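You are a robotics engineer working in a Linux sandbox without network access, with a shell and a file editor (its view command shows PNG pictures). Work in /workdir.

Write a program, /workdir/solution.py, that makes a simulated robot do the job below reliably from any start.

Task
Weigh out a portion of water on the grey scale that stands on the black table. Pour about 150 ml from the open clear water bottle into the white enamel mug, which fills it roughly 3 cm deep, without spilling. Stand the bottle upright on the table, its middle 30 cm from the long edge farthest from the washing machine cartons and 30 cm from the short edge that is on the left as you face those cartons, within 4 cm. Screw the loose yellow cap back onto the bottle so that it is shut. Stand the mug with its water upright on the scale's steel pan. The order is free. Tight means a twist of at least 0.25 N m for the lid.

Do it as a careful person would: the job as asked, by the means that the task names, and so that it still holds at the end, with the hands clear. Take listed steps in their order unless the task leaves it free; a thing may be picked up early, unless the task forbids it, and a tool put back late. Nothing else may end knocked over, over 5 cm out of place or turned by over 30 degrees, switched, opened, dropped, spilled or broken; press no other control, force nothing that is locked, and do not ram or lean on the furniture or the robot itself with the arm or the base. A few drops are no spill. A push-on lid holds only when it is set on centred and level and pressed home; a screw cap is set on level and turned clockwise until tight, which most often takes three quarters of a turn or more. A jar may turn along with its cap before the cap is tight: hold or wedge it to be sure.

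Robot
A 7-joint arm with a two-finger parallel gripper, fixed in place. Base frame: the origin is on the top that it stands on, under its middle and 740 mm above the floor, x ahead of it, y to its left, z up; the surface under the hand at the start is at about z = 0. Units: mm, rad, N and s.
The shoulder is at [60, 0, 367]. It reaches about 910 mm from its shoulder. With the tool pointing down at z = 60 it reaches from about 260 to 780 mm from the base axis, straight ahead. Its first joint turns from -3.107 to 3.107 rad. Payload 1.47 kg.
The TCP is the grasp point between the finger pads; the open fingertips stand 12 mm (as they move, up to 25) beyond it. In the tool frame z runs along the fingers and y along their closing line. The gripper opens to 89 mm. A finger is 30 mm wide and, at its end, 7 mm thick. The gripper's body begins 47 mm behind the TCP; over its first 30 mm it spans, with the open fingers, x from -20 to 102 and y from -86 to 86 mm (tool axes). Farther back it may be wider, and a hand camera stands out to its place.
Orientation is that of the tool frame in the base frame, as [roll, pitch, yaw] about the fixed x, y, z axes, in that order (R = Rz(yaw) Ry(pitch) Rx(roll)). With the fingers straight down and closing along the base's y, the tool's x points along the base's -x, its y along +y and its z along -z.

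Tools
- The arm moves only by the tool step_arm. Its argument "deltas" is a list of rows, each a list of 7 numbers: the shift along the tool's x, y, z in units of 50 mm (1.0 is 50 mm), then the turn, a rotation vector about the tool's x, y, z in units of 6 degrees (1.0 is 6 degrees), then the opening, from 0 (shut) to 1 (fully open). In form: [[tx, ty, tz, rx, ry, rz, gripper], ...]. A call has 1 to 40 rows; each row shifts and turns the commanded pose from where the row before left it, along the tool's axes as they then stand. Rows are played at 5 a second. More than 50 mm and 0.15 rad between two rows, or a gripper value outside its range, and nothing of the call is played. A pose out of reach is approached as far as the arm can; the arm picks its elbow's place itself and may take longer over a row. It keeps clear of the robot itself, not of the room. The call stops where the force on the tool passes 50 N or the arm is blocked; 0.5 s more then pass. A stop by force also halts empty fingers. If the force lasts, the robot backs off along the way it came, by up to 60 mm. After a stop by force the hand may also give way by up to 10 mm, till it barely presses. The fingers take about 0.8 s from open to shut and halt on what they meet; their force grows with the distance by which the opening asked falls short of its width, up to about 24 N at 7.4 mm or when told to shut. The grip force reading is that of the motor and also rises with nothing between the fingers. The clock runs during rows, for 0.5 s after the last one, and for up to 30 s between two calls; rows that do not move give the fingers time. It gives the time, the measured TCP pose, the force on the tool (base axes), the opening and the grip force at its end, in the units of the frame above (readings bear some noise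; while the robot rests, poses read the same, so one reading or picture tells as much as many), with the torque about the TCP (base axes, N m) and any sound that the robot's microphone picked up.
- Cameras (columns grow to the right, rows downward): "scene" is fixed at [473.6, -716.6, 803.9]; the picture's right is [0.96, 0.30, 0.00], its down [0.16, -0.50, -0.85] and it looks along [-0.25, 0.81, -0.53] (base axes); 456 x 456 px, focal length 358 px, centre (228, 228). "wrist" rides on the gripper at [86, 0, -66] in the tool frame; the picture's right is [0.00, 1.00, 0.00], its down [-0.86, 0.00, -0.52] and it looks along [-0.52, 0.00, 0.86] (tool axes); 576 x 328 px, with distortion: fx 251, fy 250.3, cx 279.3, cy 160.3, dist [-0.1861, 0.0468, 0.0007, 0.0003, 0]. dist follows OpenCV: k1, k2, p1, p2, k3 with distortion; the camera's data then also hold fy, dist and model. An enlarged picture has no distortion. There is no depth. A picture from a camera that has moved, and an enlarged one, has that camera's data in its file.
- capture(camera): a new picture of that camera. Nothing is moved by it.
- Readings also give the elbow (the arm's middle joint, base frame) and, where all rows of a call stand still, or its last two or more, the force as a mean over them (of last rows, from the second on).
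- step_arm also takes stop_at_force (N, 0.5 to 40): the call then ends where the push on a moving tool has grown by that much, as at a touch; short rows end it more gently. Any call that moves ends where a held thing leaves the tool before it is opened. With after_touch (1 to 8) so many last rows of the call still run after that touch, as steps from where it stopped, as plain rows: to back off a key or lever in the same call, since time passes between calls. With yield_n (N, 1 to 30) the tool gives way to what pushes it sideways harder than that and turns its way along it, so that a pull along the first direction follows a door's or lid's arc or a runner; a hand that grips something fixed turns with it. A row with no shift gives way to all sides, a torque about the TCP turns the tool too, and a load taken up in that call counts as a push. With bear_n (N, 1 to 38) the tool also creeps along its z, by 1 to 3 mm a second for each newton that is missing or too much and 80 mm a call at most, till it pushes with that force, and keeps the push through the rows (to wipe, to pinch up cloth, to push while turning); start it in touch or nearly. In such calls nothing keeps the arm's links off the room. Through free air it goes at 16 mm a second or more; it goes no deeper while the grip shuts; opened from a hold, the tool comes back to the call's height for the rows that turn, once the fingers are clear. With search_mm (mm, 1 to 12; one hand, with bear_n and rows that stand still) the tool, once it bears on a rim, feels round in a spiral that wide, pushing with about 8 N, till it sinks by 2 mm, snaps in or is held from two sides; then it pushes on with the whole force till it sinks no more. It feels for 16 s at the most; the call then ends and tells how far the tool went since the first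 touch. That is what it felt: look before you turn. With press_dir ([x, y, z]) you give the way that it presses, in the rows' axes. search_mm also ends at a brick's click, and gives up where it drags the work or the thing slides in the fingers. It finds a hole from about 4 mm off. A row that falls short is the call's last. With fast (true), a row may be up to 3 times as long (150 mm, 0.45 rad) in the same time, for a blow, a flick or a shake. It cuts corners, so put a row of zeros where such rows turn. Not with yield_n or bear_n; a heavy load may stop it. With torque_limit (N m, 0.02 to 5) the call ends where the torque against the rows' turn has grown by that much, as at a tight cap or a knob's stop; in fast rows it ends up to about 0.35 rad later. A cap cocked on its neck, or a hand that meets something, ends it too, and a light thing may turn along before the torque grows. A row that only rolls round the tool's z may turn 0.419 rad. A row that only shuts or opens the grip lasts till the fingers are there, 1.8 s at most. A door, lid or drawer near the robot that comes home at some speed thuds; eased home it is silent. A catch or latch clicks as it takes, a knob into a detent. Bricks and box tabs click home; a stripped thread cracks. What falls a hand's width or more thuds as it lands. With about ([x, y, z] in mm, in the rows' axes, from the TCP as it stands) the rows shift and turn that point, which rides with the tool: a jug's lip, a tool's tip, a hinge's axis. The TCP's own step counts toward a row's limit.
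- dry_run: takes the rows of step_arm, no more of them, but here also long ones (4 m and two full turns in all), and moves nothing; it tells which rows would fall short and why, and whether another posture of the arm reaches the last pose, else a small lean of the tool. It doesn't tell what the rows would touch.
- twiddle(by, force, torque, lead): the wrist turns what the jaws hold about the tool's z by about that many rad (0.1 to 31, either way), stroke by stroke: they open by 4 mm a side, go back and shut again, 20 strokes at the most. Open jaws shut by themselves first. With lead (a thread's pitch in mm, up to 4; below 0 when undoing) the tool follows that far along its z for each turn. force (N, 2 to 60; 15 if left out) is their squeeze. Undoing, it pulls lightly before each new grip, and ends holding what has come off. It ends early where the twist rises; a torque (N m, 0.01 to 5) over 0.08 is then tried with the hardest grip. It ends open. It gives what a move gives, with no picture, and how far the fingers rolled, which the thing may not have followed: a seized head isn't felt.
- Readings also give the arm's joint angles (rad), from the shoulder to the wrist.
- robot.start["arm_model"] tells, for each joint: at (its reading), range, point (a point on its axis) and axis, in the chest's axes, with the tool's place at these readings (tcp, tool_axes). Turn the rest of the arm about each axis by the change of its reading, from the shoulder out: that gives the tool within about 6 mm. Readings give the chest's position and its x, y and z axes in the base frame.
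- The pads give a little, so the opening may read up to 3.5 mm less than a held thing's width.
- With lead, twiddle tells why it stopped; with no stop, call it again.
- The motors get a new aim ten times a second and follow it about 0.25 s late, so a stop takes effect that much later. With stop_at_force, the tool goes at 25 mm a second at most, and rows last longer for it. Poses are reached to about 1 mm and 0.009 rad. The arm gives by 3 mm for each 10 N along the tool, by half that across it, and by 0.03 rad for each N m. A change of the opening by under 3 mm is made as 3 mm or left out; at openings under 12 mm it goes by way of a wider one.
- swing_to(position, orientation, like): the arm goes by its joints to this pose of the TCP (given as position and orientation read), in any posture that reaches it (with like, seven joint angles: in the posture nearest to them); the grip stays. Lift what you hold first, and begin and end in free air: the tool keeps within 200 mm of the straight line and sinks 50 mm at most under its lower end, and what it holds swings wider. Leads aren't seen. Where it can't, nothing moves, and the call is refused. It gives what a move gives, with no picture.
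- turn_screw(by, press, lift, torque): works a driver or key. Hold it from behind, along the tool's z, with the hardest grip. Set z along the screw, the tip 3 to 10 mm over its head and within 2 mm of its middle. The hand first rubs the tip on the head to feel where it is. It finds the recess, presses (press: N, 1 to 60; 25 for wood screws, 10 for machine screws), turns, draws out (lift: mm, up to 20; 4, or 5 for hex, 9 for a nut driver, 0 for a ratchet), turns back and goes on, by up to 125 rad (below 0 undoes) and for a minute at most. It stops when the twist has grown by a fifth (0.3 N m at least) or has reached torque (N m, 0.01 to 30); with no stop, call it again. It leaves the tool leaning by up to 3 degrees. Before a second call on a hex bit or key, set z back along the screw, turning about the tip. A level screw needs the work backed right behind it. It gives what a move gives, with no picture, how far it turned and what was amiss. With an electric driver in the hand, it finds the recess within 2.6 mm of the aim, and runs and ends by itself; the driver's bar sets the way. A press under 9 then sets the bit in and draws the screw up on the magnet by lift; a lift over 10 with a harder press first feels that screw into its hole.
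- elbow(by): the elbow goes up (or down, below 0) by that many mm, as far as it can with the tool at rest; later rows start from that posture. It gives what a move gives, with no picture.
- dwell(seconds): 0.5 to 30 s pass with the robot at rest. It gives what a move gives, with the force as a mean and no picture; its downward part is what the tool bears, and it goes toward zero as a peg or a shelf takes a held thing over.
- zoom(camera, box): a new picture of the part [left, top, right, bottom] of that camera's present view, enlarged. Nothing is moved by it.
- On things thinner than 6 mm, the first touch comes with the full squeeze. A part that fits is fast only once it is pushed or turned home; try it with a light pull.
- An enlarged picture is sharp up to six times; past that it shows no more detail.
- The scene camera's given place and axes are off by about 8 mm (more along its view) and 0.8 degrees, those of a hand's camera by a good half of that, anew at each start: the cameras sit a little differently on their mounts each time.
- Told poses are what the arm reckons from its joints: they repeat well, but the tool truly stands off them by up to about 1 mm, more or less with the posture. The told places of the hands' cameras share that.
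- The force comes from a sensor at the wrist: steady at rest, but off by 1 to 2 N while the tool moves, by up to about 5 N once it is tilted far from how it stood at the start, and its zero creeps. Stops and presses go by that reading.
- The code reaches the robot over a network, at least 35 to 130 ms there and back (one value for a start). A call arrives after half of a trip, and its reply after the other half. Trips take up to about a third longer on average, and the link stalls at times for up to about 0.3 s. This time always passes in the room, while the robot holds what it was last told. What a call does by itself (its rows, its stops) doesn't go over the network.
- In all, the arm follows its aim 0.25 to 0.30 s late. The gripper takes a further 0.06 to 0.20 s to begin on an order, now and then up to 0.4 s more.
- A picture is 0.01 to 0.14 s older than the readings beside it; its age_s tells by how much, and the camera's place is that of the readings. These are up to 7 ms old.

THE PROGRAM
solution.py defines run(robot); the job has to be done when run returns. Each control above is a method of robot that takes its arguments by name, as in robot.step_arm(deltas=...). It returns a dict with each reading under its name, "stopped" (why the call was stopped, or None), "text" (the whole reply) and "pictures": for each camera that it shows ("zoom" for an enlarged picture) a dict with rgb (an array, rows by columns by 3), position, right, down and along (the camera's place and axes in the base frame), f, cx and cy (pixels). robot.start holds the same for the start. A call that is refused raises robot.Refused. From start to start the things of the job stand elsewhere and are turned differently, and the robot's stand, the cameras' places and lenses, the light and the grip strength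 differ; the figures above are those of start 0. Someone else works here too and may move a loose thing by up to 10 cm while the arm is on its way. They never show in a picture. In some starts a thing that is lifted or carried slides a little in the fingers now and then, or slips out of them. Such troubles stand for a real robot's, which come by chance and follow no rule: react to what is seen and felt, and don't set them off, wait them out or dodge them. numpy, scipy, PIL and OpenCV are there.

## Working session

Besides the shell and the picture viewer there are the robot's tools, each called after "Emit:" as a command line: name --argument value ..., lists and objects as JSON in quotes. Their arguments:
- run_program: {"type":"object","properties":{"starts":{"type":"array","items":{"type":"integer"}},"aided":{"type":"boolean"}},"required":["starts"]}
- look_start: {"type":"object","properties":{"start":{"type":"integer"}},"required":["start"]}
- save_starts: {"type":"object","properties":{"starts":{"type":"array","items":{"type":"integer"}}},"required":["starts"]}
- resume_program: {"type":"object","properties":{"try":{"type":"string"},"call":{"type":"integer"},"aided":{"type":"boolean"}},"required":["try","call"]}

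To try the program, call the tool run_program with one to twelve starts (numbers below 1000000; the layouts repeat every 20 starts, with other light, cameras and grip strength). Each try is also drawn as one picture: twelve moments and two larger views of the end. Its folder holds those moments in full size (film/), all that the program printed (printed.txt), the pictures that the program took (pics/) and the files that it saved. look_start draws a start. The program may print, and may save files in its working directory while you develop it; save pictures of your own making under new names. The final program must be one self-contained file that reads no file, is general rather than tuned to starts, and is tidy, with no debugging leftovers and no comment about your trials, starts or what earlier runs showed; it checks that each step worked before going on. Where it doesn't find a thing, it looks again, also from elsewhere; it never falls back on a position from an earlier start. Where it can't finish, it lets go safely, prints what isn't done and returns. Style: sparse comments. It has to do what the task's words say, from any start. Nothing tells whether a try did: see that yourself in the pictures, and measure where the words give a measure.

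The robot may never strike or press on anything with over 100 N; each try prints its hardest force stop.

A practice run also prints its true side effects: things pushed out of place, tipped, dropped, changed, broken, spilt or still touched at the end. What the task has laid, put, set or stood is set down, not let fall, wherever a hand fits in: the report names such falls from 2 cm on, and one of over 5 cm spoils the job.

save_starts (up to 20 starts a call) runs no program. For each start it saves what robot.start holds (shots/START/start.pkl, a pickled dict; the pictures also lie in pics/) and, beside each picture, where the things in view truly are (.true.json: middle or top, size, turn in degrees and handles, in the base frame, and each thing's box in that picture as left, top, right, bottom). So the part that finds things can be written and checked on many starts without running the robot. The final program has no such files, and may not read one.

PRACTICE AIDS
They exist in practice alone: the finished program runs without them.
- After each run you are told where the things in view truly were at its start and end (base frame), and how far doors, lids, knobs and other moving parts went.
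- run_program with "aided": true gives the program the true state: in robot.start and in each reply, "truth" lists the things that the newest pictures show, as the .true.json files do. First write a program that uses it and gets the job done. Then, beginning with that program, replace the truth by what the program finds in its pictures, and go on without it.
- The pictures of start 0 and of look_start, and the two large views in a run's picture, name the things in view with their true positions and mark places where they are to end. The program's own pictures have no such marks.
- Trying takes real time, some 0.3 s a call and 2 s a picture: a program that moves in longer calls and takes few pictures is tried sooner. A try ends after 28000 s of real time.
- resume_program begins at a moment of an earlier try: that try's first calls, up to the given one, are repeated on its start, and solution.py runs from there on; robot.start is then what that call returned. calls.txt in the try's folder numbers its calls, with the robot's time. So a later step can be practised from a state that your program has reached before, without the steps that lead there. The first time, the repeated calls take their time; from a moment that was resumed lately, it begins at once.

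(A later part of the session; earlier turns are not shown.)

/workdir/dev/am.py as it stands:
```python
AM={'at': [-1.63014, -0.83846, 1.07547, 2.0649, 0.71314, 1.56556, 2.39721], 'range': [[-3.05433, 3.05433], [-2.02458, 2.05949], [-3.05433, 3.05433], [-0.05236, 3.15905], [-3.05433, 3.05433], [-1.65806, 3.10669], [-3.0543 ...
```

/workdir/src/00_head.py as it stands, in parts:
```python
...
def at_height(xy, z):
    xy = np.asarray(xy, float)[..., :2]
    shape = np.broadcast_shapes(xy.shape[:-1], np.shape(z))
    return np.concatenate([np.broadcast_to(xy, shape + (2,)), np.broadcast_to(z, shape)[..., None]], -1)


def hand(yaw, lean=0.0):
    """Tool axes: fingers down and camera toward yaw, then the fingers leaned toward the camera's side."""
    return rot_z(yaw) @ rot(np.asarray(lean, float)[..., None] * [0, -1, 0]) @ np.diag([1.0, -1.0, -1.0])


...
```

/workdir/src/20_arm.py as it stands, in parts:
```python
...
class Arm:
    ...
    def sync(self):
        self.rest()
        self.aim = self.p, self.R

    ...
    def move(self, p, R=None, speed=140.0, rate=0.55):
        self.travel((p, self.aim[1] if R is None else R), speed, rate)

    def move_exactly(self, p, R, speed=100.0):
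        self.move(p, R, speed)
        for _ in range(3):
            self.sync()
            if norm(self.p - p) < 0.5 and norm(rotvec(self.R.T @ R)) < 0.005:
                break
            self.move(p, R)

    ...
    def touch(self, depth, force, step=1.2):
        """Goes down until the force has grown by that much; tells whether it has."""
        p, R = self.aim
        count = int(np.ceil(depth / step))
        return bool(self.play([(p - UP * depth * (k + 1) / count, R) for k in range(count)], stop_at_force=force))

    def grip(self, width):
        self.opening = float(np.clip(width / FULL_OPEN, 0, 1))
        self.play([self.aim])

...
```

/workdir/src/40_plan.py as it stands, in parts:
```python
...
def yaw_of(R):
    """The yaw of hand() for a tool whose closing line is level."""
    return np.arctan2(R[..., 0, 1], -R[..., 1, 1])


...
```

```bash
cd /workdir && sed -n 336,455p src/50_job.py; cat src/00_head.py src/20_arm.py
```

```text
            o = o.take(distinct(o, 60))
            onward = self.ways_down(o.add(way=np.arange(len(o))), o.p1, o.pour_yaw)
            extra = np.full(len(o), 60.0)
            np.minimum.at(extra, onward.way, onward.cost - o.cost[onward.way] + o.margin[onward.way].clip(0, 22) - onward.margin.clip(0, 22))
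            o = o.add(cost=o.cost + extra)
        return o

    def ways_down(self, options, p, yaw):
        goal, others = self.plan.capping_spots()
        found = self.plan.set_downs(options, p, yaw, goal)
        if not np.any(found.margin > 10):
            found = self.plan.set_downs(options, p, yaw, others[:10])
        return found

    def take_bottle(self, planned):
        arm, room = self.arm, self.room

        def steps(choice):
            xy = room.place[RING]
            return at_height(xy - STAND_OFF * heading(choice.yaw), np.array([228, 198, 168, 140, GRIP_Z]))
        choice = self.approach(RING, planned, steps, FULL_OPEN)
        arm.move(at_height(room.place[RING], GRIP_Z), speed=50)
        self.take(RING, 61)
        arm.move(at_height(arm.aim[0], CARRY_Z), speed=90)
        self.check_grip()
        return choice

    def check_grip(self):
        """Raises the hand by as much as the bottle has slid down in it."""
        if not self.gripping():
            raise Failed("the bottle has slipped out of the fingers")
        slide = self.eyes.bottle_slide()
        if slide is not None and slide > self.plan.slide + 3.5:
            log('slid', slide)  #dev
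            self.arm.move(self.arm.aim[0] + (slide - self.plan.slide) * UP, speed=50)
            self.plan.slide = slide

    def peek(self, points, facing, read):
        """Holds the bottle so that the camera sees these points, reads, and comes back."""
        arm, options = self.arm, self.plan.peeks(points, facing)
        home, trail = arm.aim, list(arm.trail)
        for _ in range(3):
            if not len(options):
                break
            choice = options.best(1).take(0)
            way, axes = (part[0] for part in arc(home[0][None], choice.p1[None], home[1][None], choice.spin[None], 14))
            arm.travel((way, axes), 110, 0.5)
            result = read()
            arm.travel((np.vstack([way[-2::-1], home[0]]), np.vstack([axes[-2::-1], [home[1]]])), 110, 0.5)
            arm.trail = list(trail)
            if result is not None:
                return result
            options = options.take(norm(options.p1 - choice.p1) > 70)
        log('peek failed', len(options))  #dev
        return None

    def run_off(self, most):
        """Waits until no more water runs, or that much has gone; gives the grams.
        The force is steady only at rest, by when about a third of the water has run."""
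        readings = [self.arm.rest(0.5)[2] / GRAM]
        while len(readings) < 9 and 1.5 * (readings[-1] - readings[0]) < most:
            if len(readings) > 3 and readings[-1] - readings[-3] < 3:
                break
            readings.append(self.arm.rest(0.9)[2] / GRAM)
        log('    run', np.round(np.array(readings) - readings[0]), round(readings[0]))  #dev
        return 1.5 * (readings[-1] - readings[0])

    def tip(self, choice, aim):
        """Tips the bottle over the mug, step by step, until about that many grams are in the mug.
        At first the wrist feels how much runs. Once the scale has shown water, the bottle is known to be
        brimful at its steepest tilt so far, and the further tilt measures the rest."""
        arm, trail = self.arm, list(self.arm.trail)
        mug = at_height(self.room.place[MUG], PAN_Z + MUG_H)
        gauged = self.steepest and self.poured > 20
        tilt, brim = (self.steepest - 1.5, self.steepest) if gauged else (FIRST_TILT, None)

        def sweep(first, last, rate):
            tilts = np.radians(np.linspace(first, last, 2 + int(abs(last - first) / 5)))
            arm.travel(pour_poses(mug, choice.pour_yaw[None], choice.side[None], tilts, self.plan.slide), rate=rate)
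        try:
            sweep(0, tilt - 10, 0.4)
            self.weighed = False
            sweep(tilt - 10, tilt, 0.15)
            while True:
                felt, reached = self.run_off(aim - self.poured + 20), tilt_of(arm.R)
                per_degree = np.interp(tilt, *YIELD)
                expected = per_degree * max(0, reached - brim) if brim else 0
                self.steepest = max(self.steepest, reached)
                if gauged:
                    self.poured, brim = self.poured + max(expected, felt - 18), self.steepest
                elif abs(felt - expected) > 9:
                    self.poured, brim = self.poured + max(felt, 0), reached if felt > 9 else None
                elif expected:
                    self.poured, brim = self.poured + (felt + expected) / 2, reached
                log('  pour', round(arm.clock), round(tilt, 2), round(reached, 2), 'felt', round(felt), 'expected', round(expected), 'sum', round(self.poured))  #dev
                if self.poured > aim - 6:
                    return
                step = max(0, (brim or 0) - reached) + np.clip(aim - self.poured - 1, 7, 28) / per_degree
                if tilt + step > np.degrees(MAX_TILT):
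                    raise Failed("no more water comes out of the bottle")
                sweep(tilt, tilt + step, 0.15)
                tilt += step
        finally:
            sweep(tilt_of(arm.aim[1]), 0, 0.4)
            arm.trail = trail

    def pour(self):
        arm, room = self.arm, self.room
        choice = self.take_bottle(self.bottle_ways)
        self.carry(choice)
        for _ in range(6):
            self.check_grip()
            rim = at_height(room.place[MUG] + MUG_R * heading(circle(6)), PAN_Z + MUG_H)
            moved = self.peek(rim, UP, lambda: self.see(MUG))
            log('mug moved', moved)  #dev
            if moved is None or not self.mug_on_pan():
                raise Failed("the mug is no longer in its place on the pan")
            self.check_grip()
            if self.plan.slide > 24:
                break
"""Weigh out 150 ml of water into the mug on the scale, cap the bottle and stand it at its place."""
import contextlib

import cv2
import numpy as np
from scipy.optimize import least_squares
from scipy.spatial.transform import Rotation

# Sizes of the things, in mm.
TABLE = np.array([1200.0, 800.0])
GOAL_INSET = 300.0
PAN = np.array([300.0, 230.0])
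PAN_Z = 105.0
DISPLAY_Y, DISPLAY_Z = 120.0, 370.0
MUG_R, MUG_H = 43.0, 80.0
BOTTLE_R, BOTTLE_H = 32.0, 213.0
RING_Z, SHUT_H = 200.0, 217.0
CAP_R, CAP_H = 16.0, 13.0
PORTION = 150.0
FULL_OPEN = 88.8
SHOULDER = np.array([60.0, 0.0])
UP = np.array([0.0, 0.0, 1.0])


class Failed(Exception):
    """A step could not be done."""


class Stopped(Failed):
    """A move ended early or could not begin."""


def unit(v):
    v = np.asarray(v, float)
    return v / np.linalg.norm(v, axis=-1, keepdims=True)


def norm(v):
    return np.linalg.norm(v, axis=-1)


def wrap(a):
    return (a + np.pi) % (2 * np.pi) - np.pi


def rot(v):
    v = np.asarray(v, float)
    return Rotation.from_rotvec(v.reshape(-1, 3)).as_matrix().reshape(v.shape[:-1] + (3, 3))


def rotvec(R):
    return Rotation.from_matrix(R.reshape(-1, 3, 3)).as_rotvec().reshape(R.shape[:-1])


def rot_z(a):
    return rot(np.asarray(a, float)[..., None] * UP)


def turn(R, v):
    return (R @ np.asarray(v, float)[..., None])[..., 0]


def heading(a):
    return np.stack([np.cos(a), np.sin(a)], -1)


def azimuth(p):
    return np.arctan2(p[..., 1] - SHOULDER[1], p[..., 0] - SHOULDER[0])


def at_height(xy, z):
    xy = np.asarray(xy, float)[..., :2]
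    shape = np.broadcast_shapes(xy.shape[:-1], np.shape(z))
    return np.concatenate([np.broadcast_to(xy, shape + (2,)), np.broadcast_to(z, shape)[..., None]], -1)


def hand(yaw, lean=0.0):
    """Tool axes: fingers down and camera toward yaw, then the fingers leaned toward the camera's side."""
    return rot_z(yaw) @ rot(np.asarray(lean, float)[..., None] * [0, -1, 0]) @ np.diag([1.0, -1.0, -1.0])


def grid(*axes):
    return [a.ravel() for a in np.meshgrid(*axes, indexing="ij")]


def circle(count):
    return np.arange(count) * 2 * np.pi / count


# ---------------------------------------------------------------- the arm

class Arm:
    """Moves the arm. aim is the commanded pose, of which every row is a change; p and R are the measured one."""

    def __init__(self, robot):
        self.robot = robot
        self.kin = Kinematics(robot.start["arm_model"], np.array(robot.start["chest position"]))
        self.note(robot.start)
        self.aim = self.p, self.R
        self.opening = 1.0
        self.trail = []

    def note(self, reply):
        self.p = np.array(reply["position"], float)
        self.R = Rotation.from_euler("xyz", reply["orientation"]).as_matrix()
        self.q = np.array(reply["joint angles"], float)
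        self.width = reply["gripper_width"]
        self.force = np.array(reply.get("mean force") or reply["contact_force"], float)
        self.torque = np.array(reply["wrist_torque"], float)
        self.clock = reply["clock"]
        return reply

    def rest(self, seconds=0.5):
        self.note(self.robot.dwell(seconds=seconds))
        return self.force

    def steady_force(self):
        self.rest()
        return self.rest(1.2)

    def sync(self):
        self.rest()
        self.aim = self.p, self.R

    def rows(self, poses):
        p, R = self.aim
        rows = []
        for p1, R1 in poses:
            rows.append(np.r_[R.T @ (p1 - p) / 50, np.degrees(rotvec(R.T @ R1)) / 6, self.opening].tolist())
            p, R = p1, R1
        return rows

    def play(self, poses, **options):
        """One row for each pose. Gives the reason for a stop, or None."""
        for first in range(0, len(poses), 40):
            part = poses[first:first + 40]
            stopped = self.note(self.robot.step_arm(deltas=self.rows(part), **options))["stopped"]
            if stopped:
                log('    stop:', stopped[:110], self.p)  #dev
                self.sync()
                self.trail += part[:int(np.argmin([norm(p - self.p) for p, _ in part]))]
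                return stopped
            self.aim = part[-1]
            self.trail += part
        return None

    def timed(self, path, speed, rate):
        """Poses along a path, five a second, easing in and out."""
        points = np.vstack([self.aim[0], np.reshape(path[0], (-1, 3))])
        axes = np.concatenate([[self.aim[1]], np.reshape(path[1], (-1, 3, 3))])
        turns = rotvec(axes[:-1].transpose(0, 2, 1) @ axes[1:])
        time = np.r_[0, np.cumsum(np.maximum(norm(np.diff(points, axis=0)) / speed, norm(turns) / rate) * 5 + 1e-6)]
        count = int(time[-1]) + (3 if time[-1] > 1 else 1)
        pace = np.minimum(np.minimum(np.arange(1, count + 1), np.arange(count, 0, -1)) / 2, 1)
        poses = []
        for s in np.interp(np.cumsum(pace) / pace.sum() * time[-1], time, np.arange(len(time))):
            i = min(int(s), len(turns) - 1)
            poses.append((points[i] + (points[i + 1] - points[i]) * (s - i), axes[i] @ rot(turns[i] * (s - i))))
        return poses

    def travel(self, path, speed=140.0, rate=0.55):
        stopped = self.play(self.timed(path, speed, rate))
        if stopped:
            raise Stopped(stopped)

    def move(self, p, R=None, speed=140.0, rate=0.55):
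        self.travel((p, self.aim[1] if R is None else R), speed, rate)

    def move_exactly(self, p, R, speed=100.0):
        self.move(p, R, speed)
        for _ in range(3):
            self.sync()
            if norm(self.p - p) < 0.5 and norm(rotvec(self.R.T @ R)) < 0.005:
                break
            self.move(p, R)

    def feel(self, p, R):
        """Moves a short way with care; tells whether something was in the way."""
        far = norm(p - self.aim[0]) > 45
        return bool(self.play(self.timed((p, R), 90 if far else 25, 0.5), **({} if far else {"stop_at_force": 5})))

    def touch(self, depth, force, step=1.2):
        """Goes down until the force has grown by that much; tells whether it has."""
        p, R = self.aim
        count = int(np.ceil(depth / step))
        return bool(self.play([(p - UP * depth * (k + 1) / count, R) for k in range(count)], stop_at_force=force))

    def grip(self, width):
        self.opening = float(np.clip(width / FULL_OPEN, 0, 1))
        self.play([self.aim])

    def hop(self, q, splits=2):
        p, R = self.kin.forward(q[None])[:2]
        try:
            stopped = self.note(self.robot.swing_to(
                position=p[0].tolist(), orientation=Rotation.from_matrix(R[0]).as_euler("xyz").tolist(),
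                like=q.tolist()))["stopped"]
        except self.robot.Refused as refusal:
            log('swing refused', splits, self.q, q, self.p, p[0])  #dev
            if splits:
                self.hop((self.q + q) / 2, splits - 1)
                return self.hop(q, splits - 1)
            stopped = str(refusal)
        if stopped:
            self.sync()
            raise Stopped(stopped)

    def swing(self, goal, space):
        way = self.kin.route(self.q, goal, space)
        if way is None:
            raise Stopped("no clear way for the arm")
        start = self.q
        for end in way:
            for q in np.linspace(start, end, int(np.abs(end - start).max() / 0.9) + 2)[1:]:
                self.hop(q)
            start = end
        self.sync()
```

```bash
cd /workdir && ls runs/047* | head -30; cat dev/q.sh dev/sm.sh; cat build.sh; cat dev/harness.py
```

```text
runs/047_start65:
calls.txt
film
film.png
keep_text_01.png
keep_text_02.png
keep_text_03.png
log.txt
pics
printed.txt
solution.py
state_00130.7.pkl
state_00174.5.pkl
state_00179.2.pkl
state_00326.7.pkl
state_00335.5.pkl
state_00426.8.pkl
state_00436.9.pkl
state_00545.5.pkl
state_00631.8.pkl

runs/047_start72:
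calls.txt
film
film.png
keep_text_01.png
keep_text_02.png
keep_text_03.png
log.txt
pics
#!/bin/bash
for d in /workdir/runs/$1_*; do echo "$(basename $d): $(grep '^poured' $d/log.txt | awk 'NR>1{printf "%s/%s ", $2, $4-140}') taps $(grep -c '^tap' $d/log.txt) trbl $(grep -c ^TROUBLE $d/log.txt) blk $(grep -c blocked $d/log.txt) brk $(grep -c ^approach $d/log.txt) strokes $(grep -c ^twists $d/log.txt) $(grep ^twists $d/log.txt | tail -1 | sed 's/  */ /g' | grep -oE '.{0,24}$')"; done
#!/bin/bash
# sm.sh run [extra regex]: compact summary
for d in $(ls -d /workdir/runs/$1* | sort -t t -k3 -n); do echo "== $(basename $d)"; grep -E "^(TROUBLE|END|approach|peek failed|swing|Traceback|slid|twists|${2:-XXXX})" $d/log.txt | sed -e 's/array//g' -e 's/  */ /g' | cut -c1-${W:-150} | head -${N:-24}
echo "poured: $(grep '^poured' $d/log.txt | awk '{printf "%s/%s ", $2, $4}') taps $(grep -c '^tap' $d/log.txt) $(grep '^tap' $d/log.txt | tail -1)"; done
#!/bin/bash
# build.sh dev [extra files] | final
cd /workdir
if [ "$1" = final ]; then cat src/*.py | grep -v '#dev$' > solution.py
else shift; cat src/*.py "$@" dev/harness.py > solution.py; fi
python -m py_compile solution.py && rm -rf __pycache__ && wc -l solution.py


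import pickle as _pk
_LOG = []
_ROBOT = [None]
np.set_printoptions(precision=2, suppress=True, linewidth=200)
def log(*a):
    with open('log.txt', 'a') as f:
        print(*a, file=f)
def keep(name, im):
    _LOG.append(name)
    cv2.imwrite(f'keep_{name}_{len(_LOG):02d}.png', np.nan_to_num(im).clip(0, 255).astype(np.uint8)[..., ::-1])
_run = run
def run(robot):
    import traceback
    if "STATE" in globals(): robot.start["arm_model"] = AM
    try:
        _run(robot)
    except Exception:
        log(traceback.format_exc()); print(traceback.format_exc()[-300:])
_KINDS = {k: globals()[k] for k in ('CAP', 'RING', 'CAPPED', 'MUG', 'MUG_ON_PAN')}
_NAME = {v: k for k, v in _KINDS.items()}
def snap(job):
    if hasattr(job, 'true'): return
    if job.room is None: return
    r, e = job.room, job.eyes
    state = dict(job={k: v for k, v in vars(job).items() if k not in ('arm', 'eyes', 'room', 'plan', 'held')},
                 room={k: v for k, v in vars(r).items() if k != 'place'}, place={_NAME[k]: v for k, v in r.place.items()},
                 mount=e.mount, sightings=e.sightings, stays=[(_NAME.get(k), v) for k, v in e.stays], opening=job.arm.opening)
    _pk.dump(state, open(f'state_{job.arm.clock:07.1f}.pkl', 'wb'))
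def restore(job):
    if 'STATE' not in globals(): return
    s = _pk.loads(STATE); vars(job).update(s['job'])
    job.room = Room(None, None); vars(job.room).update(s['room']); job.room.place = {_KINDS[k]: v for k, v in s['place'].items()}
    job.plan = Planner(job.arm, job.room); e = job.eyes
    e.mount[:] = s['mount']; e.sightings = s['sightings']; e.stays = [(_KINDS.get(k), v) for k, v in s['stays']]
    job.arm.opening = s['opening']
    if 'after_restore' in globals(): after_restore(job)
```

```bash
cd /workdir && grep -nE "^(tap|stroke|cap top|twists|cap offset|STEP|TROUBLE|END)" runs/047_start80/log.txt | cut -c1-200; echo; grep -hE "^cap top" runs/04[3457]_*/log.txt | sed 's/[][]//g' | awk '{printf "%s ", $5}'; echo; grep -n -A14 "^cap top" runs/047_start80/log.txt | head -60 | cut -c1-160
```

```text
1:STEP finding the things, and all that follows 0
29:STEP standing the mug on the scale 112
42:STEP reading the scale 156
44:STEP pouring the portion 166
91:STEP setting the cap on 342
98:cap offset [-0.27 -0.   25.8 ] [492.2 121.   25.8] 0.0
106:tap [-0.3  0.2 -6.5]
107:stroke [551.5 397.3 230.2] [-0.11  0.09  0.04] [ 0.2 -1.3  4.6] 31.2
111:cap top [553.8 395.8 246.5]
140:twists [ 5  4  4  4  5  2  4  4  3  4  4  4  4 16 20 28 31 33 31] False
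144:cap top [552.7 395.2 244.9]
159:twists [30 31 25 32 36] False
163:cap top [554.2 395.9 244.9]
178:twists [33 30 29 34 32] False
182:cap top [553.2 395.6 245. ]
196:twists [32 27 34 32] False
197:TROUBLE the cap is not tight 588 [552.3 395.5 251.7] 49.5
202:STEP tightening the cap 596
210:cap top [552.3 396.3 245.1]
223:twists [35 34 34] False
227:cap top [552.4 395.8 245.3]
240:twists [37 35 34] False
244:cap top [552.7 395.8 245.1]
260:twists [31 30 29 30 31 31] False
264:cap top [552.5 396.2 244.8]
277:twists [31 32 34] False
278:TROUBLE the cap is not tight 753 [552.1 395.5 252. ] 50.5
283:STEP tightening the cap 762
291:cap top [552.  396.  244.9]
304:twists [33 33 37] False
308:cap top [552.2 395.8 244.9]
321:twists [33 34 31] False
325:cap top [550.7 396.3 244.9]
338:twists [32 34 32] False
342:cap top [550.9 395.5 245.2]
355:twists [35 32 33] False
356:TROUBLE the cap is not tight 925 [550.3 395.  251.9] 50.5
361:STEP tightening the cap 933
369:cap top [551.7 394.9 245.1]
382:twists [33 37 37] False
386:cap top [551.2 394.8 244.9]
399:twists [34 36 35] False
403:cap top [551.5 395.2 244.9]
416:twists [31 31 32] False
420:cap top [551.7 394.7 245. ]
433:twists [32 31 32] False
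434:TROUBLE the cap is not tight 1090 [550.6 394.7 252.5] 50.0
435:END 1092 ['tightening the cap'] ['the cap is not tight', 'the cap is not tight', 'the cap is not tight', 'the cap is not tight']

242.6 241. 242.5 241.1 243.2 241.8 242.6 242.8 242.6 242.3 242.5 242.6 242.2 242.5 242.2 242.3 242.1 242.5 243.2 242. 242.5 241.9 242.2 242. 242.4 242.2 242.5 242.3 242.5 242.6 242.1 242.8 241.1 240.1 239.7 239.7 239.7 239.5 239.6 239.3 239.6 239.4 239.6 239.5 239.6 239.5 239.3 239.6 239.5 239.6 239.5 239.5 239.5 239.7 239.6 239.6 239.7 239.3 239.5 239.5 239.6 239.3 239.3 239.5 239.4 239.6 239.4 239.5 239.5 239.6 239.6 239.5 242.4 241.2 242.5 241.2 242.6 240.9 242.4 242.7 242.1 242.4 246.5 244.9 244.9 245. 245.1 245.3 245.1 244.8 244.9 244.9 244.9 245.2 245.1 244.9 244.9 245. 242.2 
111:cap top [553.8 395.8 246.5]
112-  press 3 [553.8 395.2 246.2] [ 0.06 -0.19] 0.0 [  0.1  -0.2   2.   40.  -20.   10. ]
113-  press 5 [553.4 395.1 246.1] [ 0.23 -0.1 ] 0.0 [  0.6   0.1   6.1  50.  -10.    0. ]
114-  press 12 [553.7 394.9 245.9] [0.23 0.23] 0.0 [ 0.6 -0.2 11.5 70.  10.  10. ]
115-  press 20 [553.8 395.  245.8] [-0.02  0.15] 0.0 [ 0.5 -0.  18.4 10.   0.  10. ]
116-  press 26 [553.8 394.9 245.7] [-0.02  0.15] 0.0 [ 0.2  0.  26.2 30.   0.   0. ]
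117-  press 34 [553.6 394.8 245.5] [-0.06  0.19] 0.0 [  0.2   0.4  33.1  40.  -30.    0. ]
118-  press 41 [553.7 395.2 245.4] [0.06 0.06] 0.0 [-0.1 -1.  41.2 60.  30.   0. ]
119-  press 43 [553.9 394.5 245.4] [-0.28  0.51] 0.0 [ -1.1  -0.4  42.6 -30.  -40.   50. ]
120-  press 42 [553.4 394.3 245.3] [-0.23  0.59] 0.0 [ -0.6  -0.4  42.7 -60.  -80.   40. ]
121-  press 43 [553.3 394.7 245.2] [-0.11  0.39] 0.0 [ -1.   -1.9  43.2 -30.    0.   40. ]
122-  press 43 [553.3 394.4 245.1] [-0.49  0.41] 0.0 [ -2.   -1.   44.1 -20.   30.   40. ]
123-  press 44 [553.  394.  245.3] [-0.26  0.61] 0.0 [-1.4  0.  43.3 10.  50.  50. ]
124-  press 43 [552.6 393.8 245.2] [-0.63  0.83] 0.0 [ -0.4  -0.4  43.2 -90.    0.   20. ]
125-  press 43 [552.5 393.9 245.1] [-0.65  0.76] 0.0 [-1.4  0.  43.  20.  10.  40. ]
--
144:cap top [552.7 395.2 244.9]
145-  press 3 [552.5 395.2 244.8] [-0.19 -0.1 ] 0.0 [  0.6   0.    2.6  20.  -50.    0. ]
146-  press 6 [552.4 394.9 244.7] [-0.14  0.19] 0.0 [  0.6   0.5   5.5  70.  -50.  -10. ]
147-  press 11 [552.6 395.1 244.5] [0.15 0.31] 0.0 [  0.1  -0.2  10.2 100.   20.    0. ]
148-  press 18 [552.7 395.2 244.3] [0.15 0.31] 0.0 [ 0.  -0.7 18.1 90.  30.   0. ]
149-  press 26 [552.6 394.9 244.3] [0.15 0.55] 0.0 [  0.4   0.4  24.9  10.   20.  -10. ]
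150-  press 33 [552.6 394.8 244.3] [-0.06  0.35] 0.0 [  0.4   0.3  32.8  70.   40.  -10. ]
151-  press 41 [552.7 395.  244.2] [-0.06  0.35] 0.0 [ 0.2 -0.6 40.1 20.   0.   0. ]
152-  press 42 [553.3 395.3 244.2] [-0.27  0.59] 0.0 [  0.1   0.3  42.  -30.  -10.  300. ]
153-  press 42 [553.5 395.6 244.2] [-0.11  0.54] 0.0 [  0.4  -0.3  42.3  10.   40.  310. ]
154-  press 42 [553.2 395.3 244.2] [-0.36  0.59] 0.0 [  1.2   1.8  41.  -70.  -90.  250. ]
155-  press 41 [553.8 395.8 244.2] [-0.31  0.17] 0.0 [ -0.3   0.1  40.5  90.    0.  320. ]
156-  press 41 [553.7 395.7 244.2] [-0.17  0.36] 0.0 [  1.6   0.4  41.5 -20.  -20.  360. ]
157-  press 28 [553.8 395.2 244.4] [-0.17  0.37] 0.0 [  0.9   1.5  28.2  40.   30.  110. ]
158-  press 14 [553.9 395.4 244.6] [-0.29  0.19] 0.0 [ 0.3  0.3 14.8 10.   0.  10. ]
--
163:cap top [554.2 395.9 244.9]
164-  press 3 [553.2 395.8 245. ] [-0.23 -0.06] 0.0 [  0.4  -0.    2.2  40.  -50.    0. ]
165-  press 5 [553.1 395.5 244.9] [-0.06  0.1 ] 0.0 [  0.5   0.7   5.9  50.   20.  -10. ]
166-  press 12 [553.  395.6 244.7] [0.14 0.31] 0.0 [ 0.5  0.1 10.7 40.  50.   0. ]
167-  press 19 [553.1 395.5 244.5] [0.14 0.31] 0.0 [  0.4   0.4  18.5  90.   80.  -10. ]
168-  press 27 [553.2 395.5 244.5] [-0.22  0.19] 0.0 [  0.1   0.6  24.8   0.    0.  -20. ]
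169-  press 33 [553.2 395.8 244.2] [-0.18  0.15] 0.0 [-0.1 -0.6 33.2 20.  40.   0. ]
170-  press 41 [553.2 395.8 244.1] [-0.15  0.02] 0.0 [ -0.2   0.1  40.8 -20.   90.  -20. ]
171-  press 42 [553.4 396.  244.1] [-0.2   0.21] 0.0 [  1.    0.2  41.6  50.   20.  330. ]
172-  press 41 [554.2 396.  244. ] [-0.14  0.59] 0.0 [  1.4   0.6  41.6 -40.  -40.  300. ]
173-  press 42 [554.6 396.  244. ] [-0.23  0.59] 0.0 [  0.6   1.2  41.4   0.  -60.  290. ]
174-  press 42 [554.6 396.4 244.1] [-0.04  0.55] 0.0 [  1.    0.6  41.7 -50.  -40.  340. ]
175-  press 42 [554.8 396.8 244.1] [0.06 0.09] 0.0 [ -0.3   0.4  41.7  50.   40.  320. ]
176-  press 28 [554.8 396.4 244.3] [-0.38  0.41] 0.0 [  0.9   0.6  28.4 -30.   20.   90. ]
177-  press 14 [554.8 396.5 244.4] [-0.4   0.15] 0.0 [  0.7   0.6  14.9  70.   10.  -20. ]
--
182:cap top [553.2 395.6 245. ]
183-  press 3 [553.2 395.6 245.2] [-0.31 -0.07] 0.0 [-0.2 -0.5  2.9 20.  10.   0. ]
184-  press 6 [552.9 395.3 245.1] [-0.27 -0.03] 0.0 [ -0.5  -0.2   5.4 -10.  -30.    0. ]
185-  press 11 [552.5 395.2 244.7] [0.02 0.27] 0.0 [ -0.3   0.5   9.9  40.  -20.  -10. ]
186-  press 18 [552.2 395.3 244.5] [0.1  0.27] 0.0 [  0.3  -0.3  18.  -50.  -30.   10. ]
187-  press 26 [552.3 395.3 244.4] [0.14 0.15] 0.0 [ -0.4   0.1  25.9  70.  -40.    0. ]
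188-  press 34 [552.4 395.5 244.2] [0.06 0.06] 0.0 [-0.3 -0.8 32.9  0.  50.   0. ]
189-  press 41 [552.4 395.4 244.2] [0.02 0.02] 0.0 [  0.3   0.   40.8  20.    0.  -10. ]
190-  press 42 [552.5 395.6 244.3] [-0.07  0.24] 0.0 [  0.9   0.1  41.6 -20.  -60.  320. ]
191-  press 41 [552.8 395.7 244.3] [-0.15  0.38] 0.0 [  1.    0.1  41.6 -30.  -70.  270. ]
192-  press 42 [552.7 395.6 244.3] [0.06 0.3 ] 0.0 [  0.7   0.7  41.6  90.   10.  340. ]
193-  press 42 [553.3 395.6 244.3] [-0.31  0.43] 0.0 [  1.1   1.   40.9 -10.  -30.  320. ]
```

```bash
cd /workdir && grep -nE "^(tap|stroke|cap top|twists|cap offset|STEP|TROUBLE|END|gripped|    stop|approach)" runs/047_start65/log.txt | cut -c1-200; echo; for d in runs/047_*; do echo $d $(grep -E "^(tap)" $d/log.txt | tr -s ' ' | tr '\n' ' ') $(grep '^cap offset' $d/log.txt | tr -s ' '); done
```

```text
1:STEP finding the things, and all that follows 0
31:STEP standing the mug on the scale 131
40:gripped mug 8.8 [-0.13 -0.18  2.55] [-0.05  0.34 -0.02]
41:    stop: stopped in row 16: the force on the tool changed by as much as was asked; the commanded pose now lies on the r [ 231.9 -356.9  200.4]
44:STEP reading the scale 174
46:STEP pouring the portion 179
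54:gripped bottle 60.4 [ 0.39  0.03 -0.83] [0.13 0.07 0.12]
82:    stop: stopped in row 26: the force on the tool changed by as much as was asked; the commanded pose now lies on the r [   5.7 -210.6  129.8]
86:STEP reading the scale 327
88:STEP pouring the portion 336
96:gripped bottle 58.8 [ 0.35  0.06 -0.83] [ 0.13 -0.05  0.05]
111:    stop: stopped in row 30: the force on the tool changed by as much as was asked; the commanded pose now lies on the r [   4.2 -210.8  115.3]
115:STEP reading the scale 427
117:STEP setting the cap on 437
124:cap offset [-0.16  0.   26.3 ] [241.1 -56.8  26.3] 0.0
125:gripped cap 31.2 [ 0.08 -0.22 -0.12] [0.04 0.02 0.01]
132:TROUBLE the cap did not come down on the bottle 492 [   3.9 -210.4  228.2] 31.2
133:    stop: stopped in row 37: the force on the tool changed by as much as was asked; the commanded pose now lies on the r [241.4 -57.4  25. ]
140:STEP setting the cap on 546
147:cap offset [ 9.45 -0.   28.7 ] [242.8 -65.2  30.2] -0.3490658503988659
148:gripped cap 31.2 [-0.18 -0.41 -0.78] [0.04 0.02 0.  ]
154:    stop: stopped in row 15: the force on the tool changed by as much as was asked; the commanded pose now lies on the r [   3.6 -211.4  236.4]
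155:tap [-0.1  0.8 -6.8]
160:stroke [   2.9 -208.2  227.7] [ 0.13 -0.03  0.04] [0.  1.  6.5] 31.6
163:    stop: stopped in row 10: the force on the tool changed by as much as was asked; the commanded pose now lies on the r [   2.8 -207.8  242.3]
164:cap top [   2.8 -207.7  242.4]
192:twists [ 5  4  4  3  4  5  5  3  4  4  4  4  8 22 26 36 35 42] True
197:END 698 [] ['the cap did not come down on the bottle']

runs/047_start65 tap [-0.1 0.8 -6.8] cap offset [-0.16 0. 26.3 ] [241.1 -56.8 26.3] 0.0 cap offset [ 9.45 -0. 28.7 ] [242.8 -65.2 30.2] -0.3490658503988659
runs/047_start72 tap [ 0.4 0.4 -1.4] tap [-0.8 -0. -7.6] cap offset [ 0.1 0. 25.8] [489.7 120.3 25.8] 0.0
runs/047_start74 tap [ 0.1 -0. -6.3] cap offset [-0.22 0. 26.4 ] [490.8 69.8 26.4] 0.0
runs/047_start75 tap [-0.8 0.5 -6.4] cap offset [ 0.16 -0. 26.3 ] [451.5 155.5 26.3] 0.0
runs/047_start76 tap [-0.2 -1. -2.7] tap [ 0.1 0.7 -9.1] cap offset [ 0.13 0. 26.7 ] [453.2 156.3 26.7] 0.0
runs/047_start77 tap [0.2 0.6 0.1] tap [-0.1 -1. 0.2] tap [-1.1 0.2 0.2] tap [ 0.3 0.2 -0. ] tap [ 1.3 -1.1 0.1] tap [ 1.2 0.3 -6.3] cap offset [-10.71 0. 29.3 ] [205.9 29.3 30.1] 0.6108652381980153
runs/047_start78 tap [ 0.1 0.4 -6.5] cap offset [ 9.83 -0. 28.45] [241.2 -56.2 30.1] -0.3490658503988659
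runs/047_start79 tap [-0.1 -0.5 -6.5] cap offset [ 0.65 0. 26.7 ] [489.6 69.8 26.7] 0.0
runs/047_start80 tap [-0.3 0.2 -6.5] cap offset [-0.27 -0. 25.8 ] [492.2 121. 25.8] 0.0
runs/047_start90 tap [ 0.1 0.6 -6.9] cap offset [ 0.45 -0. 25.7 ] [490.2 119.4 25.7] 0.0 cap offset [-0.89 0. 26.6 ] [469.3 69.9 26.6] 0.0
```

```bash
cd /workdir && cat runs/047_start80/printed.txt | cut -c1-1500; ls runs/047_start80 | tr '\n' ' '; cat dev/res.py; sed -n 91,111p runs/047_start80/log.txt | cut -c1-200; grep -h -A1 "^cap top" runs/047_*/log.txt | grep press | cut -c1-100 | head -12
```

```text
Not done: tightening the cap - because the cap is not tight
calls.txt film film.png keep_text_01.png keep_text_02.png keep_text_03.png log.txt pics printed.txt solution.py state_00112.4.pkl state_00155.7.pkl state_00165.7.pkl state_00341.6.pkl state_00405.2.pkl state_00596.1.pkl state_00762.0.pkl state_00933.1.pkl # res.py run clock [extra files]: builds a solution that resumes from the last state saved up to that time
import sys, glob, os
d=glob.glob(f'/workdir/runs/{sys.argv[1]}*')[0]; t=float(sys.argv[2])
f=[x for x in sorted(glob.glob(d+'/state_*.pkl')) if float(x[-11:-4])<=t+0.6][-1]; at=float(f[-11:-4])
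call=[l.split() for l in open(d+'/calls.txt') if l[0].isdigit() and float(l.split()[1])<=at+0.05][-1]
open('/tmp/state.py','w').write('\nSTATE='+repr(open(f,'rb').read())+'\n')
os.system('/workdir/build.sh dev dev/am.py /tmp/state.py '+' '.join(sys.argv[3:])); print(os.path.basename(d),at,call)
STEP setting the cap on 342
locate cap [491.8 120.6] 0.49 [491.58 120.86   6.  ] (15.52, 0.99, 90)
  mount [-2.37  0.41 -7.62] [-0.08  0.66 -0.63] -0.0004 miss [-0.27  0.18] [491.88 120.65]
locate cap [491.9 120.6] 0.58 [491.68 120.33   6.  ] (15.48, 1.0, 90)
  mount [-2.25  0.2  -7.45] [-0.1   0.65 -0.64] -0.0004 miss [-0.12 -0.13] [491.84 120.62]
  there cap 60 1.6562779 1.2584394
  there cap 60 1.4797661 0.7112603
cap offset [-0.27 -0.   25.8 ] [492.2 121.   25.8] 0.0
gripped cap 31.2 [1.21 0.57 2.36] [ 0.03 -0.15  0.02]
locate bottle [549.9 397.7] 0.4 [550.91 396.63 200.  ] (15.94, 0.93, 55)
  mount [-2.26  0.38 -8.58] [-0.1   0.65 -0.64] 0.0003 miss [ 0.42 -0.44] [550.61 397.01]
locate bottle [550.6 397. ] 0.37 [551.21 396.15 200.  ] (16.07, 0.98, 55)
  mount [-2.23  0.31 -8.65] [-0.11  0.65 -0.64] 0.0004 miss [ 0.31 -0.45] [550.87 396.67]
  there bottle 55 0.97918737 0.9489999
    stop: stopped in row 17: the force on the tool changed by as much as was asked; the commanded pose now lies on the r [551.  396.9 232.3]
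tap [-0.3  0.2 -6.5]
stroke [551.5 397.3 230.2] [-0.11  0.09  0.04] [ 0.2 -1.3  4.6] 31.2
locate bottle [550.9 396.7] 0.42 [553.58 395.51 207.  ] (16.6, 0.72, 90)
  mount [-2.23  0.31 -8.65] [-0.11  0.65 -0.64] 0.0004 miss [-0.  0.] [553.58 395.51]
    stop: stopped in row 7: the force on the tool changed by as much as was asked; the commanded pose now lies on the ro [553.7 395.8 246.5]
cap top [553.8 395.8 246.5]
  press 3 [   2.7 -207.   242.2] [0.1  0.29] 0.0 [-0.   0.2  2.2 30.   0.   0. ]
  press 3 [548.6 399.9 240.9] [0.23 0.03] 0.0 [ 0.6 -0.   2.4 10.  40.   0. ]
  press 3 [554.6 349.7 242.7] [-0.26  0.22] 0.0 [  0.5   0.2   2.1  20.  -40.  -10. ]
  press 3 [555.7 349.9 241. ] [ 0.07 -0.33] 0.0 [  0.5   0.2   2.1  40.  -50.    0. ]
  press 3 [346.  158.9 242.4] [-0.04 -0.39] 0.0 [ -0.8  -0.2   1.8  10.  -70.    0. ]
  press 3 [346.7 158.7 240.7] [-0.22 -0.08] 0.0 [ 0.4  0.3  2.3 50.   0.   0. ]
  press 3 [347.2 162.4 242.2] [-0.13  0.06] 0.0 [ -0.5  -0.    2.    0.  -30.    0. ]
  press 3 [ 339.6 -226.3  242.5] [-0.09 -0.23] 0.0 [  0.   -0.3   1.7 -60.  -30.    0. ]
  press 3 [   0.8 -210.8  242.1] [0.38 0.12] 0.0 [ 0.1  0.3  2.1 20.   0.  10. ]
  press 3 [552.2 342.8 242.5] [-0.35  0.11] 0.0 [-0.1 -0.1  2.3 10.  20.   0. ]
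  press 3 [553.8 395.2 246.2] [ 0.06 -0.19] 0.0 [  0.1  -0.2   2.   40.  -20.   10. ]
  press 3 [552.5 395.2 244.8] [-0.19 -0.1 ] 0.0 [  0.6   0.    2.6  20.  -50.    0. ]
```

```bash
cd /workdir && cat > dev/probe80.py <<'EOF'

def after_restore(job):
    arm = job.arm
    arm.sync()
    xy = np.array([551.0, 396.7])
    R = hand(yaw_of(arm.R))
    print('truth', [(t.get('name'), t.get('middle'), t.get('size')) for t in arm.robot.start.get('truth', [])])
    arm.move(at_height(xy, 254), R)
    for w in (0, 14):
        arm.grip(w)
        for off in ((0, 0), (8, 0), (-8, 0), (0, 8), (0, -8), (20, 0), (-20, 0), (0, 0)):
            arm.move_exactly(at_height(xy, 254) + R @ np.r_[off, 0], R)
            t = arm.touch(20, 2)
            print(w, off, t, arm.p, arm.width, arm.force, arm.torque)
            arm.move(at_height(arm.aim[0], 254))
    r = arm.robot.capture(camera='scene')
    print('truth', [t for t in r.get('truth', []) if 'lid' in str(t) or 'bottle' in str(t)])
    raise SystemExit
EOF
python dev/res.py 047_start80 405.2 dev/probe80.py
```

```text
2150 solution.py
047_start80 405.2 ['294', '405.2', 's', 'step_arm']
```

Emit:
resume_program --try "047_start80" --call 294 --aided true

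```text
start 80: the program ran to its end; ended at 578 s after 152 calls; force stops 0; side effects: none; picture: runs/048_start80/film.png
truly, at the start (base frame, mm): water bottle middle [573.0, 250.0, 107.0], turned -31.0 degrees; enamel mug middle [370.0, 77.0, 40.0], turned 83.0 degrees; shop scale pan top [250.0, 407.0, 105.0], turned 0.0 degrees; lid middle [490.0, 120.0, 7.0], turned 180.0 degrees; shop scale tare button middle [310.0, 243.0, 64.0], slid to -0.0 (shut 0.0, open 2.0)
truly, at the end (base frame, mm): water bottle middle [551.0, 396.0, 107.0], turned 7.0 degrees; enamel mug middle [252.0, 401.0, 145.0], turned 69.0 degrees; lid middle [551.0, 396.0, 212.0], turned 63.0 degrees; shop scale tare button middle [310.0, 243.0, 64.0], slid to -0.0 (shut 0.0, open 2.0); shop scale middle [250.0, 387.0, 210.0], turned 0.0 degrees
truly, parts that move: shop scale tare button slides from 0 (shut) to 2 (open) mm: -0 at the start, -0 to -0 on the way, -0 at the end
truth [('water bottle', None, [64.0, 64.0, 213.0]), ('enamel mug', None, [118.0, 86.0, 80.0]), ('shop scale pan', None, [296.0, 220.0]), ('lid', None, [32.0, 32.0, 13.0]), ('shop scale tare button', None, None), ('shop scale', None, [320.0, 360.0, 420.0])]
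0 (0, 0) True [551.3 397.  246.3] 0.0 [-0.18 -0.12  0.41] [-0.06  0.    0.  ]
0 (8, 0) True [545.2 402.1 246.4] 0.0 [0.47 0.11 0.52] [0.01 0.02 0.02]
0 (-8, 0) True [557.1 391.1 246.5] 0.0 [-0.09 -0.38  0.48] [-0.01  0.04  0.01]
0 (0, 8) True [557.3 402.8 246.3] 0.0 [-0.2  -0.08  0.34] [ 0.02 -0.02  0.01]
0 (0, -8) True [545.6 390.8 246.3] 0.0 [-0.21 -0.18  0.27] [ 0.   -0.03  0.01]
0 (20, 0) True [537.1 411.8 246.3] 0.0 [0.42 0.06 0.38] [-0.01 -0.01  0.01]
0 (-20, 0) True [565.3 382.4 246.2] 0.0 [ 0.22 -0.17  0.34] [ 0.03 -0.05  0.01]
0 (0, 0) True [551.  396.8 246.5] 0.0 [-0.24 -0.1   0.49] [-0.02  0.03  0.01]
14 (0, 0) True [551.  396.8 247.4] 14.0 [ 0.11 -0.26  0.41] [ 0.01 -0.02  0.  ]
14 (8, 0) True [545.1 402.7 247.2] 14.0 [ 0.09 -0.29  0.66] [ 0.07 -0.08  0.02]
14 (-8, 0) True [557.  391.1 247.3] 14.0 [ 0.33 -0.18  0.65] [-0.01  0.    0.02]
14 (0, 8) True [557.1 402.2 247.1] 14.0 [-0.28 -0.32  0.67] [ 0.04 -0.02  0.02]
14 (0, -8) True [545.5 391.5 247.4] 14.0 [ 0.1  -0.1   0.45] [-0.03  0.    0.01]
14 (20, 0) True [536.9 411.  247. ] 14.0 [-0.18 -0.01  0.56] [-0.04  0.02  0.02]
14 (-20, 0) True [565.8 383.1 247.2] 14.0 [-0.17 -0.12  0.71] [-0.04 -0.03  0.03]
14 (0, 0) True [551.1 396.6 247.2] 14.0 [-0.1  -0.13  0.61] [-0.02 -0.03  0.02]
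truth [{'name': 'water bottle', 'centre': [551.0, 396.0, 107.0], 'size': [64.0, 64.0, 213.0], 'yaw': 7.0, 'tilt': 0, 'foot_top_z': [0.0, 213.0]}, {'name': 'lid', 'centre': [551.0, 396.0, 212.0], 'size': [32.0, 32.0, 13.0], 'yaw': 63.0, 'tilt': 0, 'foot_top_z': [205.0, 218.0]}, {'name': 'shop scale tare button', 'centre': [310.0, 243.0, 64.0], 'handles': [[310.0, 243.0, 66.0]], 'moves': 'slides', 'axis': [0.0, 0.51, -0.86], 'now': -0.0, 'shut_open': [0.0, 2.0]}]
```

```bash
cd /workdir && cat > dev/probe80.py <<'EOF'

def after_restore(job):
    arm = job.arm
    arm.sync()
    R = hand(yaw_of(arm.R))
    arm.move(at_height(arm.p, 300), R)
    xy = np.array([500.0, 150.0])
    arm.move(at_height(xy, 300), R)
    arm.move(at_height(xy, 45), R)
    for w in (0, 14, 31, 50, 88.8, 0):
        arm.grip(w)
        arm.move_exactly(at_height(xy, 38), R)
        t = arm.touch(30, 2)
        print(w, t, arm.p, arm.width, arm.force, arm.torque)
        arm.move(at_height(arm.aim[0], 40))
    arm.robot.capture(camera='wrist')
    raise SystemExit
EOF
python dev/res.py 047_start80 405.2 dev/probe80.py; grep -h "^gripped cap" runs/04[3457]_*/log.txt | tr -s ' ' | cut -c1-40 | tr '\n' ';'
```

```text
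2149 solution.py
047_start80 405.2 ['294', '405.2', 's', 'step_arm']
gripped cap 31.1 [0. 0. 0.03] [ 0.02 0.0;gripped cap 31.4 [0. 0.04 0.04] [ 0.07 -;gripped cap 31.6 [-0.02 -0.03 0.01] [-0.;gripped cap 31.2 [0. 0.02 0.07] [-0.02 0;gripped cap 31.6 [-0.02 0.02 0.01] [0. 0;gripped cap 31.2 [ 0. -0.01 0.02] [-0.07;gripped cap 31.6 [0. 0.03 0.01] [ 0.01 -;gripped cap 31.2 [-0.01 -0.03 0. ] [-0.0;gripped cap 31.2 [-0.01 -0.01 0.01] [0.1;gripped cap 31.2 [ 0.41 -0.1 1.06] [0.03;gripped cap 31.7 [-0.03 -0.52 -0.69] [0.;gripped cap 31.6 [ 0.07 -0.19 0.02] [ 0.;gripped cap 31.1 [-0.21 -0.28 -0.12] [ 0;gripped cap 31.6 [ 0.28 -0.37 0.12] [0.0;gripped cap 31.4 [-0.11 0.31 -0.34] [-0.;gripped cap 31.2 [ 0.03 0.25 -0.34] [-0.;gripped cap 31.2 [-0.06 -0.26 0.6 ] [ 0.;gripped cap 31.6 [-0.15 1.1 -0.63] [-0.1;gripped cap 31.2 [-0.27 0.3 0.65] [-0.03;gripped cap 31.2 [-0.65 -0.6 3.26] [0.05;gripped cap 31.6 [ 0.34 -0.63 0.3 ] [0.0;gripped cap 31.6 [-0.03 0.1 -0.13] [-0.0;gripped cap 31.5 [-0.16 0.04 -0.12] [ 0.;gripped cap 31.6 [-0.01 -0.44 -0.64] [ 0;gripped cap 31.3 [-0.15 -0.25 -0.04] [ 0;gripped cap 31.6 [ 0.53 -0.49 -0.13] [0.;gripped cap 31.2 [0.14 0.54 0.13] [-0.08;gripped cap 31.2 [0.05 0.44 0.94] [-0.05;gripped cap 31.2 [-0.36 -0.62 -0.32] [ 0;gripped cap 31.5 [-0.05 0.01 0.26] [ 0.0;gripped cap 31.6 [-0.2 0.33 -0.07] [-0.0;gripped cap 31.2 [ 0.08 -0.22 -0.12] [0.;gripped cap 31.2 [-0.18 -0.41 -0.78] [0.;gripped cap 31.6 [-0.03 0.38 0.21] [-0.0;gripped cap 31.2 [ 0.01 -0.06 0.39] [-0.;gripped cap 31.2 [ 0.2 -0.09 0.53] [-0.0;gripped cap 31.1 [ 0.24 -0.08 0.04] [0.0;gripped cap 31.2 [ 0.17 -0.2 0.23] [ 0.0;gripped cap 31.4 [ 0.05 -0.05 0.05] [-0.;gripped cap 31.6 [-0.33 -0.12 -0.27] [ 0;gripped cap 31.2 [1.21 0.57 2.36] [ 0.03;gripped cap 31.6 [0.06 0.23 0.31] [-0.04;gripped cap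 31.3 [-0.52 0.29 -0.05] [-0.;
```

Emit:
resume_program --try "047_start80" --call 294 --aided true

```text
start 80: the program ran to its end; ended at 487 s after 65 calls; force stops 0; side effects: none; picture: runs/049_start80/film.png
truly, at the start (base frame, mm): water bottle middle [573.0, 250.0, 107.0], turned -31.0 degrees; enamel mug middle [370.0, 77.0, 40.0], turned 83.0 degrees; shop scale pan top [250.0, 407.0, 105.0], turned 0.0 degrees; lid middle [490.0, 120.0, 7.0], turned 180.0 degrees; shop scale tare button middle [310.0, 243.0, 64.0], slid to -0.0 (shut 0.0, open 2.0)
truly, at the end (base frame, mm): enamel mug middle [252.0, 401.0, 145.0], turned 69.0 degrees; lid middle [551.0, 396.0, 212.0], turned 63.0 degrees; shop scale middle [250.0, 387.0, 210.0], turned 0.0 degrees
truly, parts that move: shop scale tare button slides from 0 (shut) to 2 (open) mm: -0 at the start, -0 to -0 on the way, -0 at the end
0 True [500.2 150.   27.6] 0.0 [-0.11 -0.12  0.31] [0.03 0.01 0.02]
14 True [500.4 150.3  28.5] 14.0 [-0.35 -0.04  0.4 ] [-0.01 -0.03  0.01]
31 True [500.5 150.1  28.2] 30.8 [ 0.1  -0.12  0.06] [ 0.04 -0.04  0.01]
50 True [499.6 150.2  26. ] 50.0 [-0.19 -0.21  0.32] [0.01 0.   0.01]
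88.8 True [500.  150.2  16. ] 88.8 [-0.23 -0.34  0.25] [ 0.04 -0.01  0.01]
0 True [499.8 150.   27.4] 0.0 [-0.05 -0.19 -0.01] [0.03 0.01 0.01]
```

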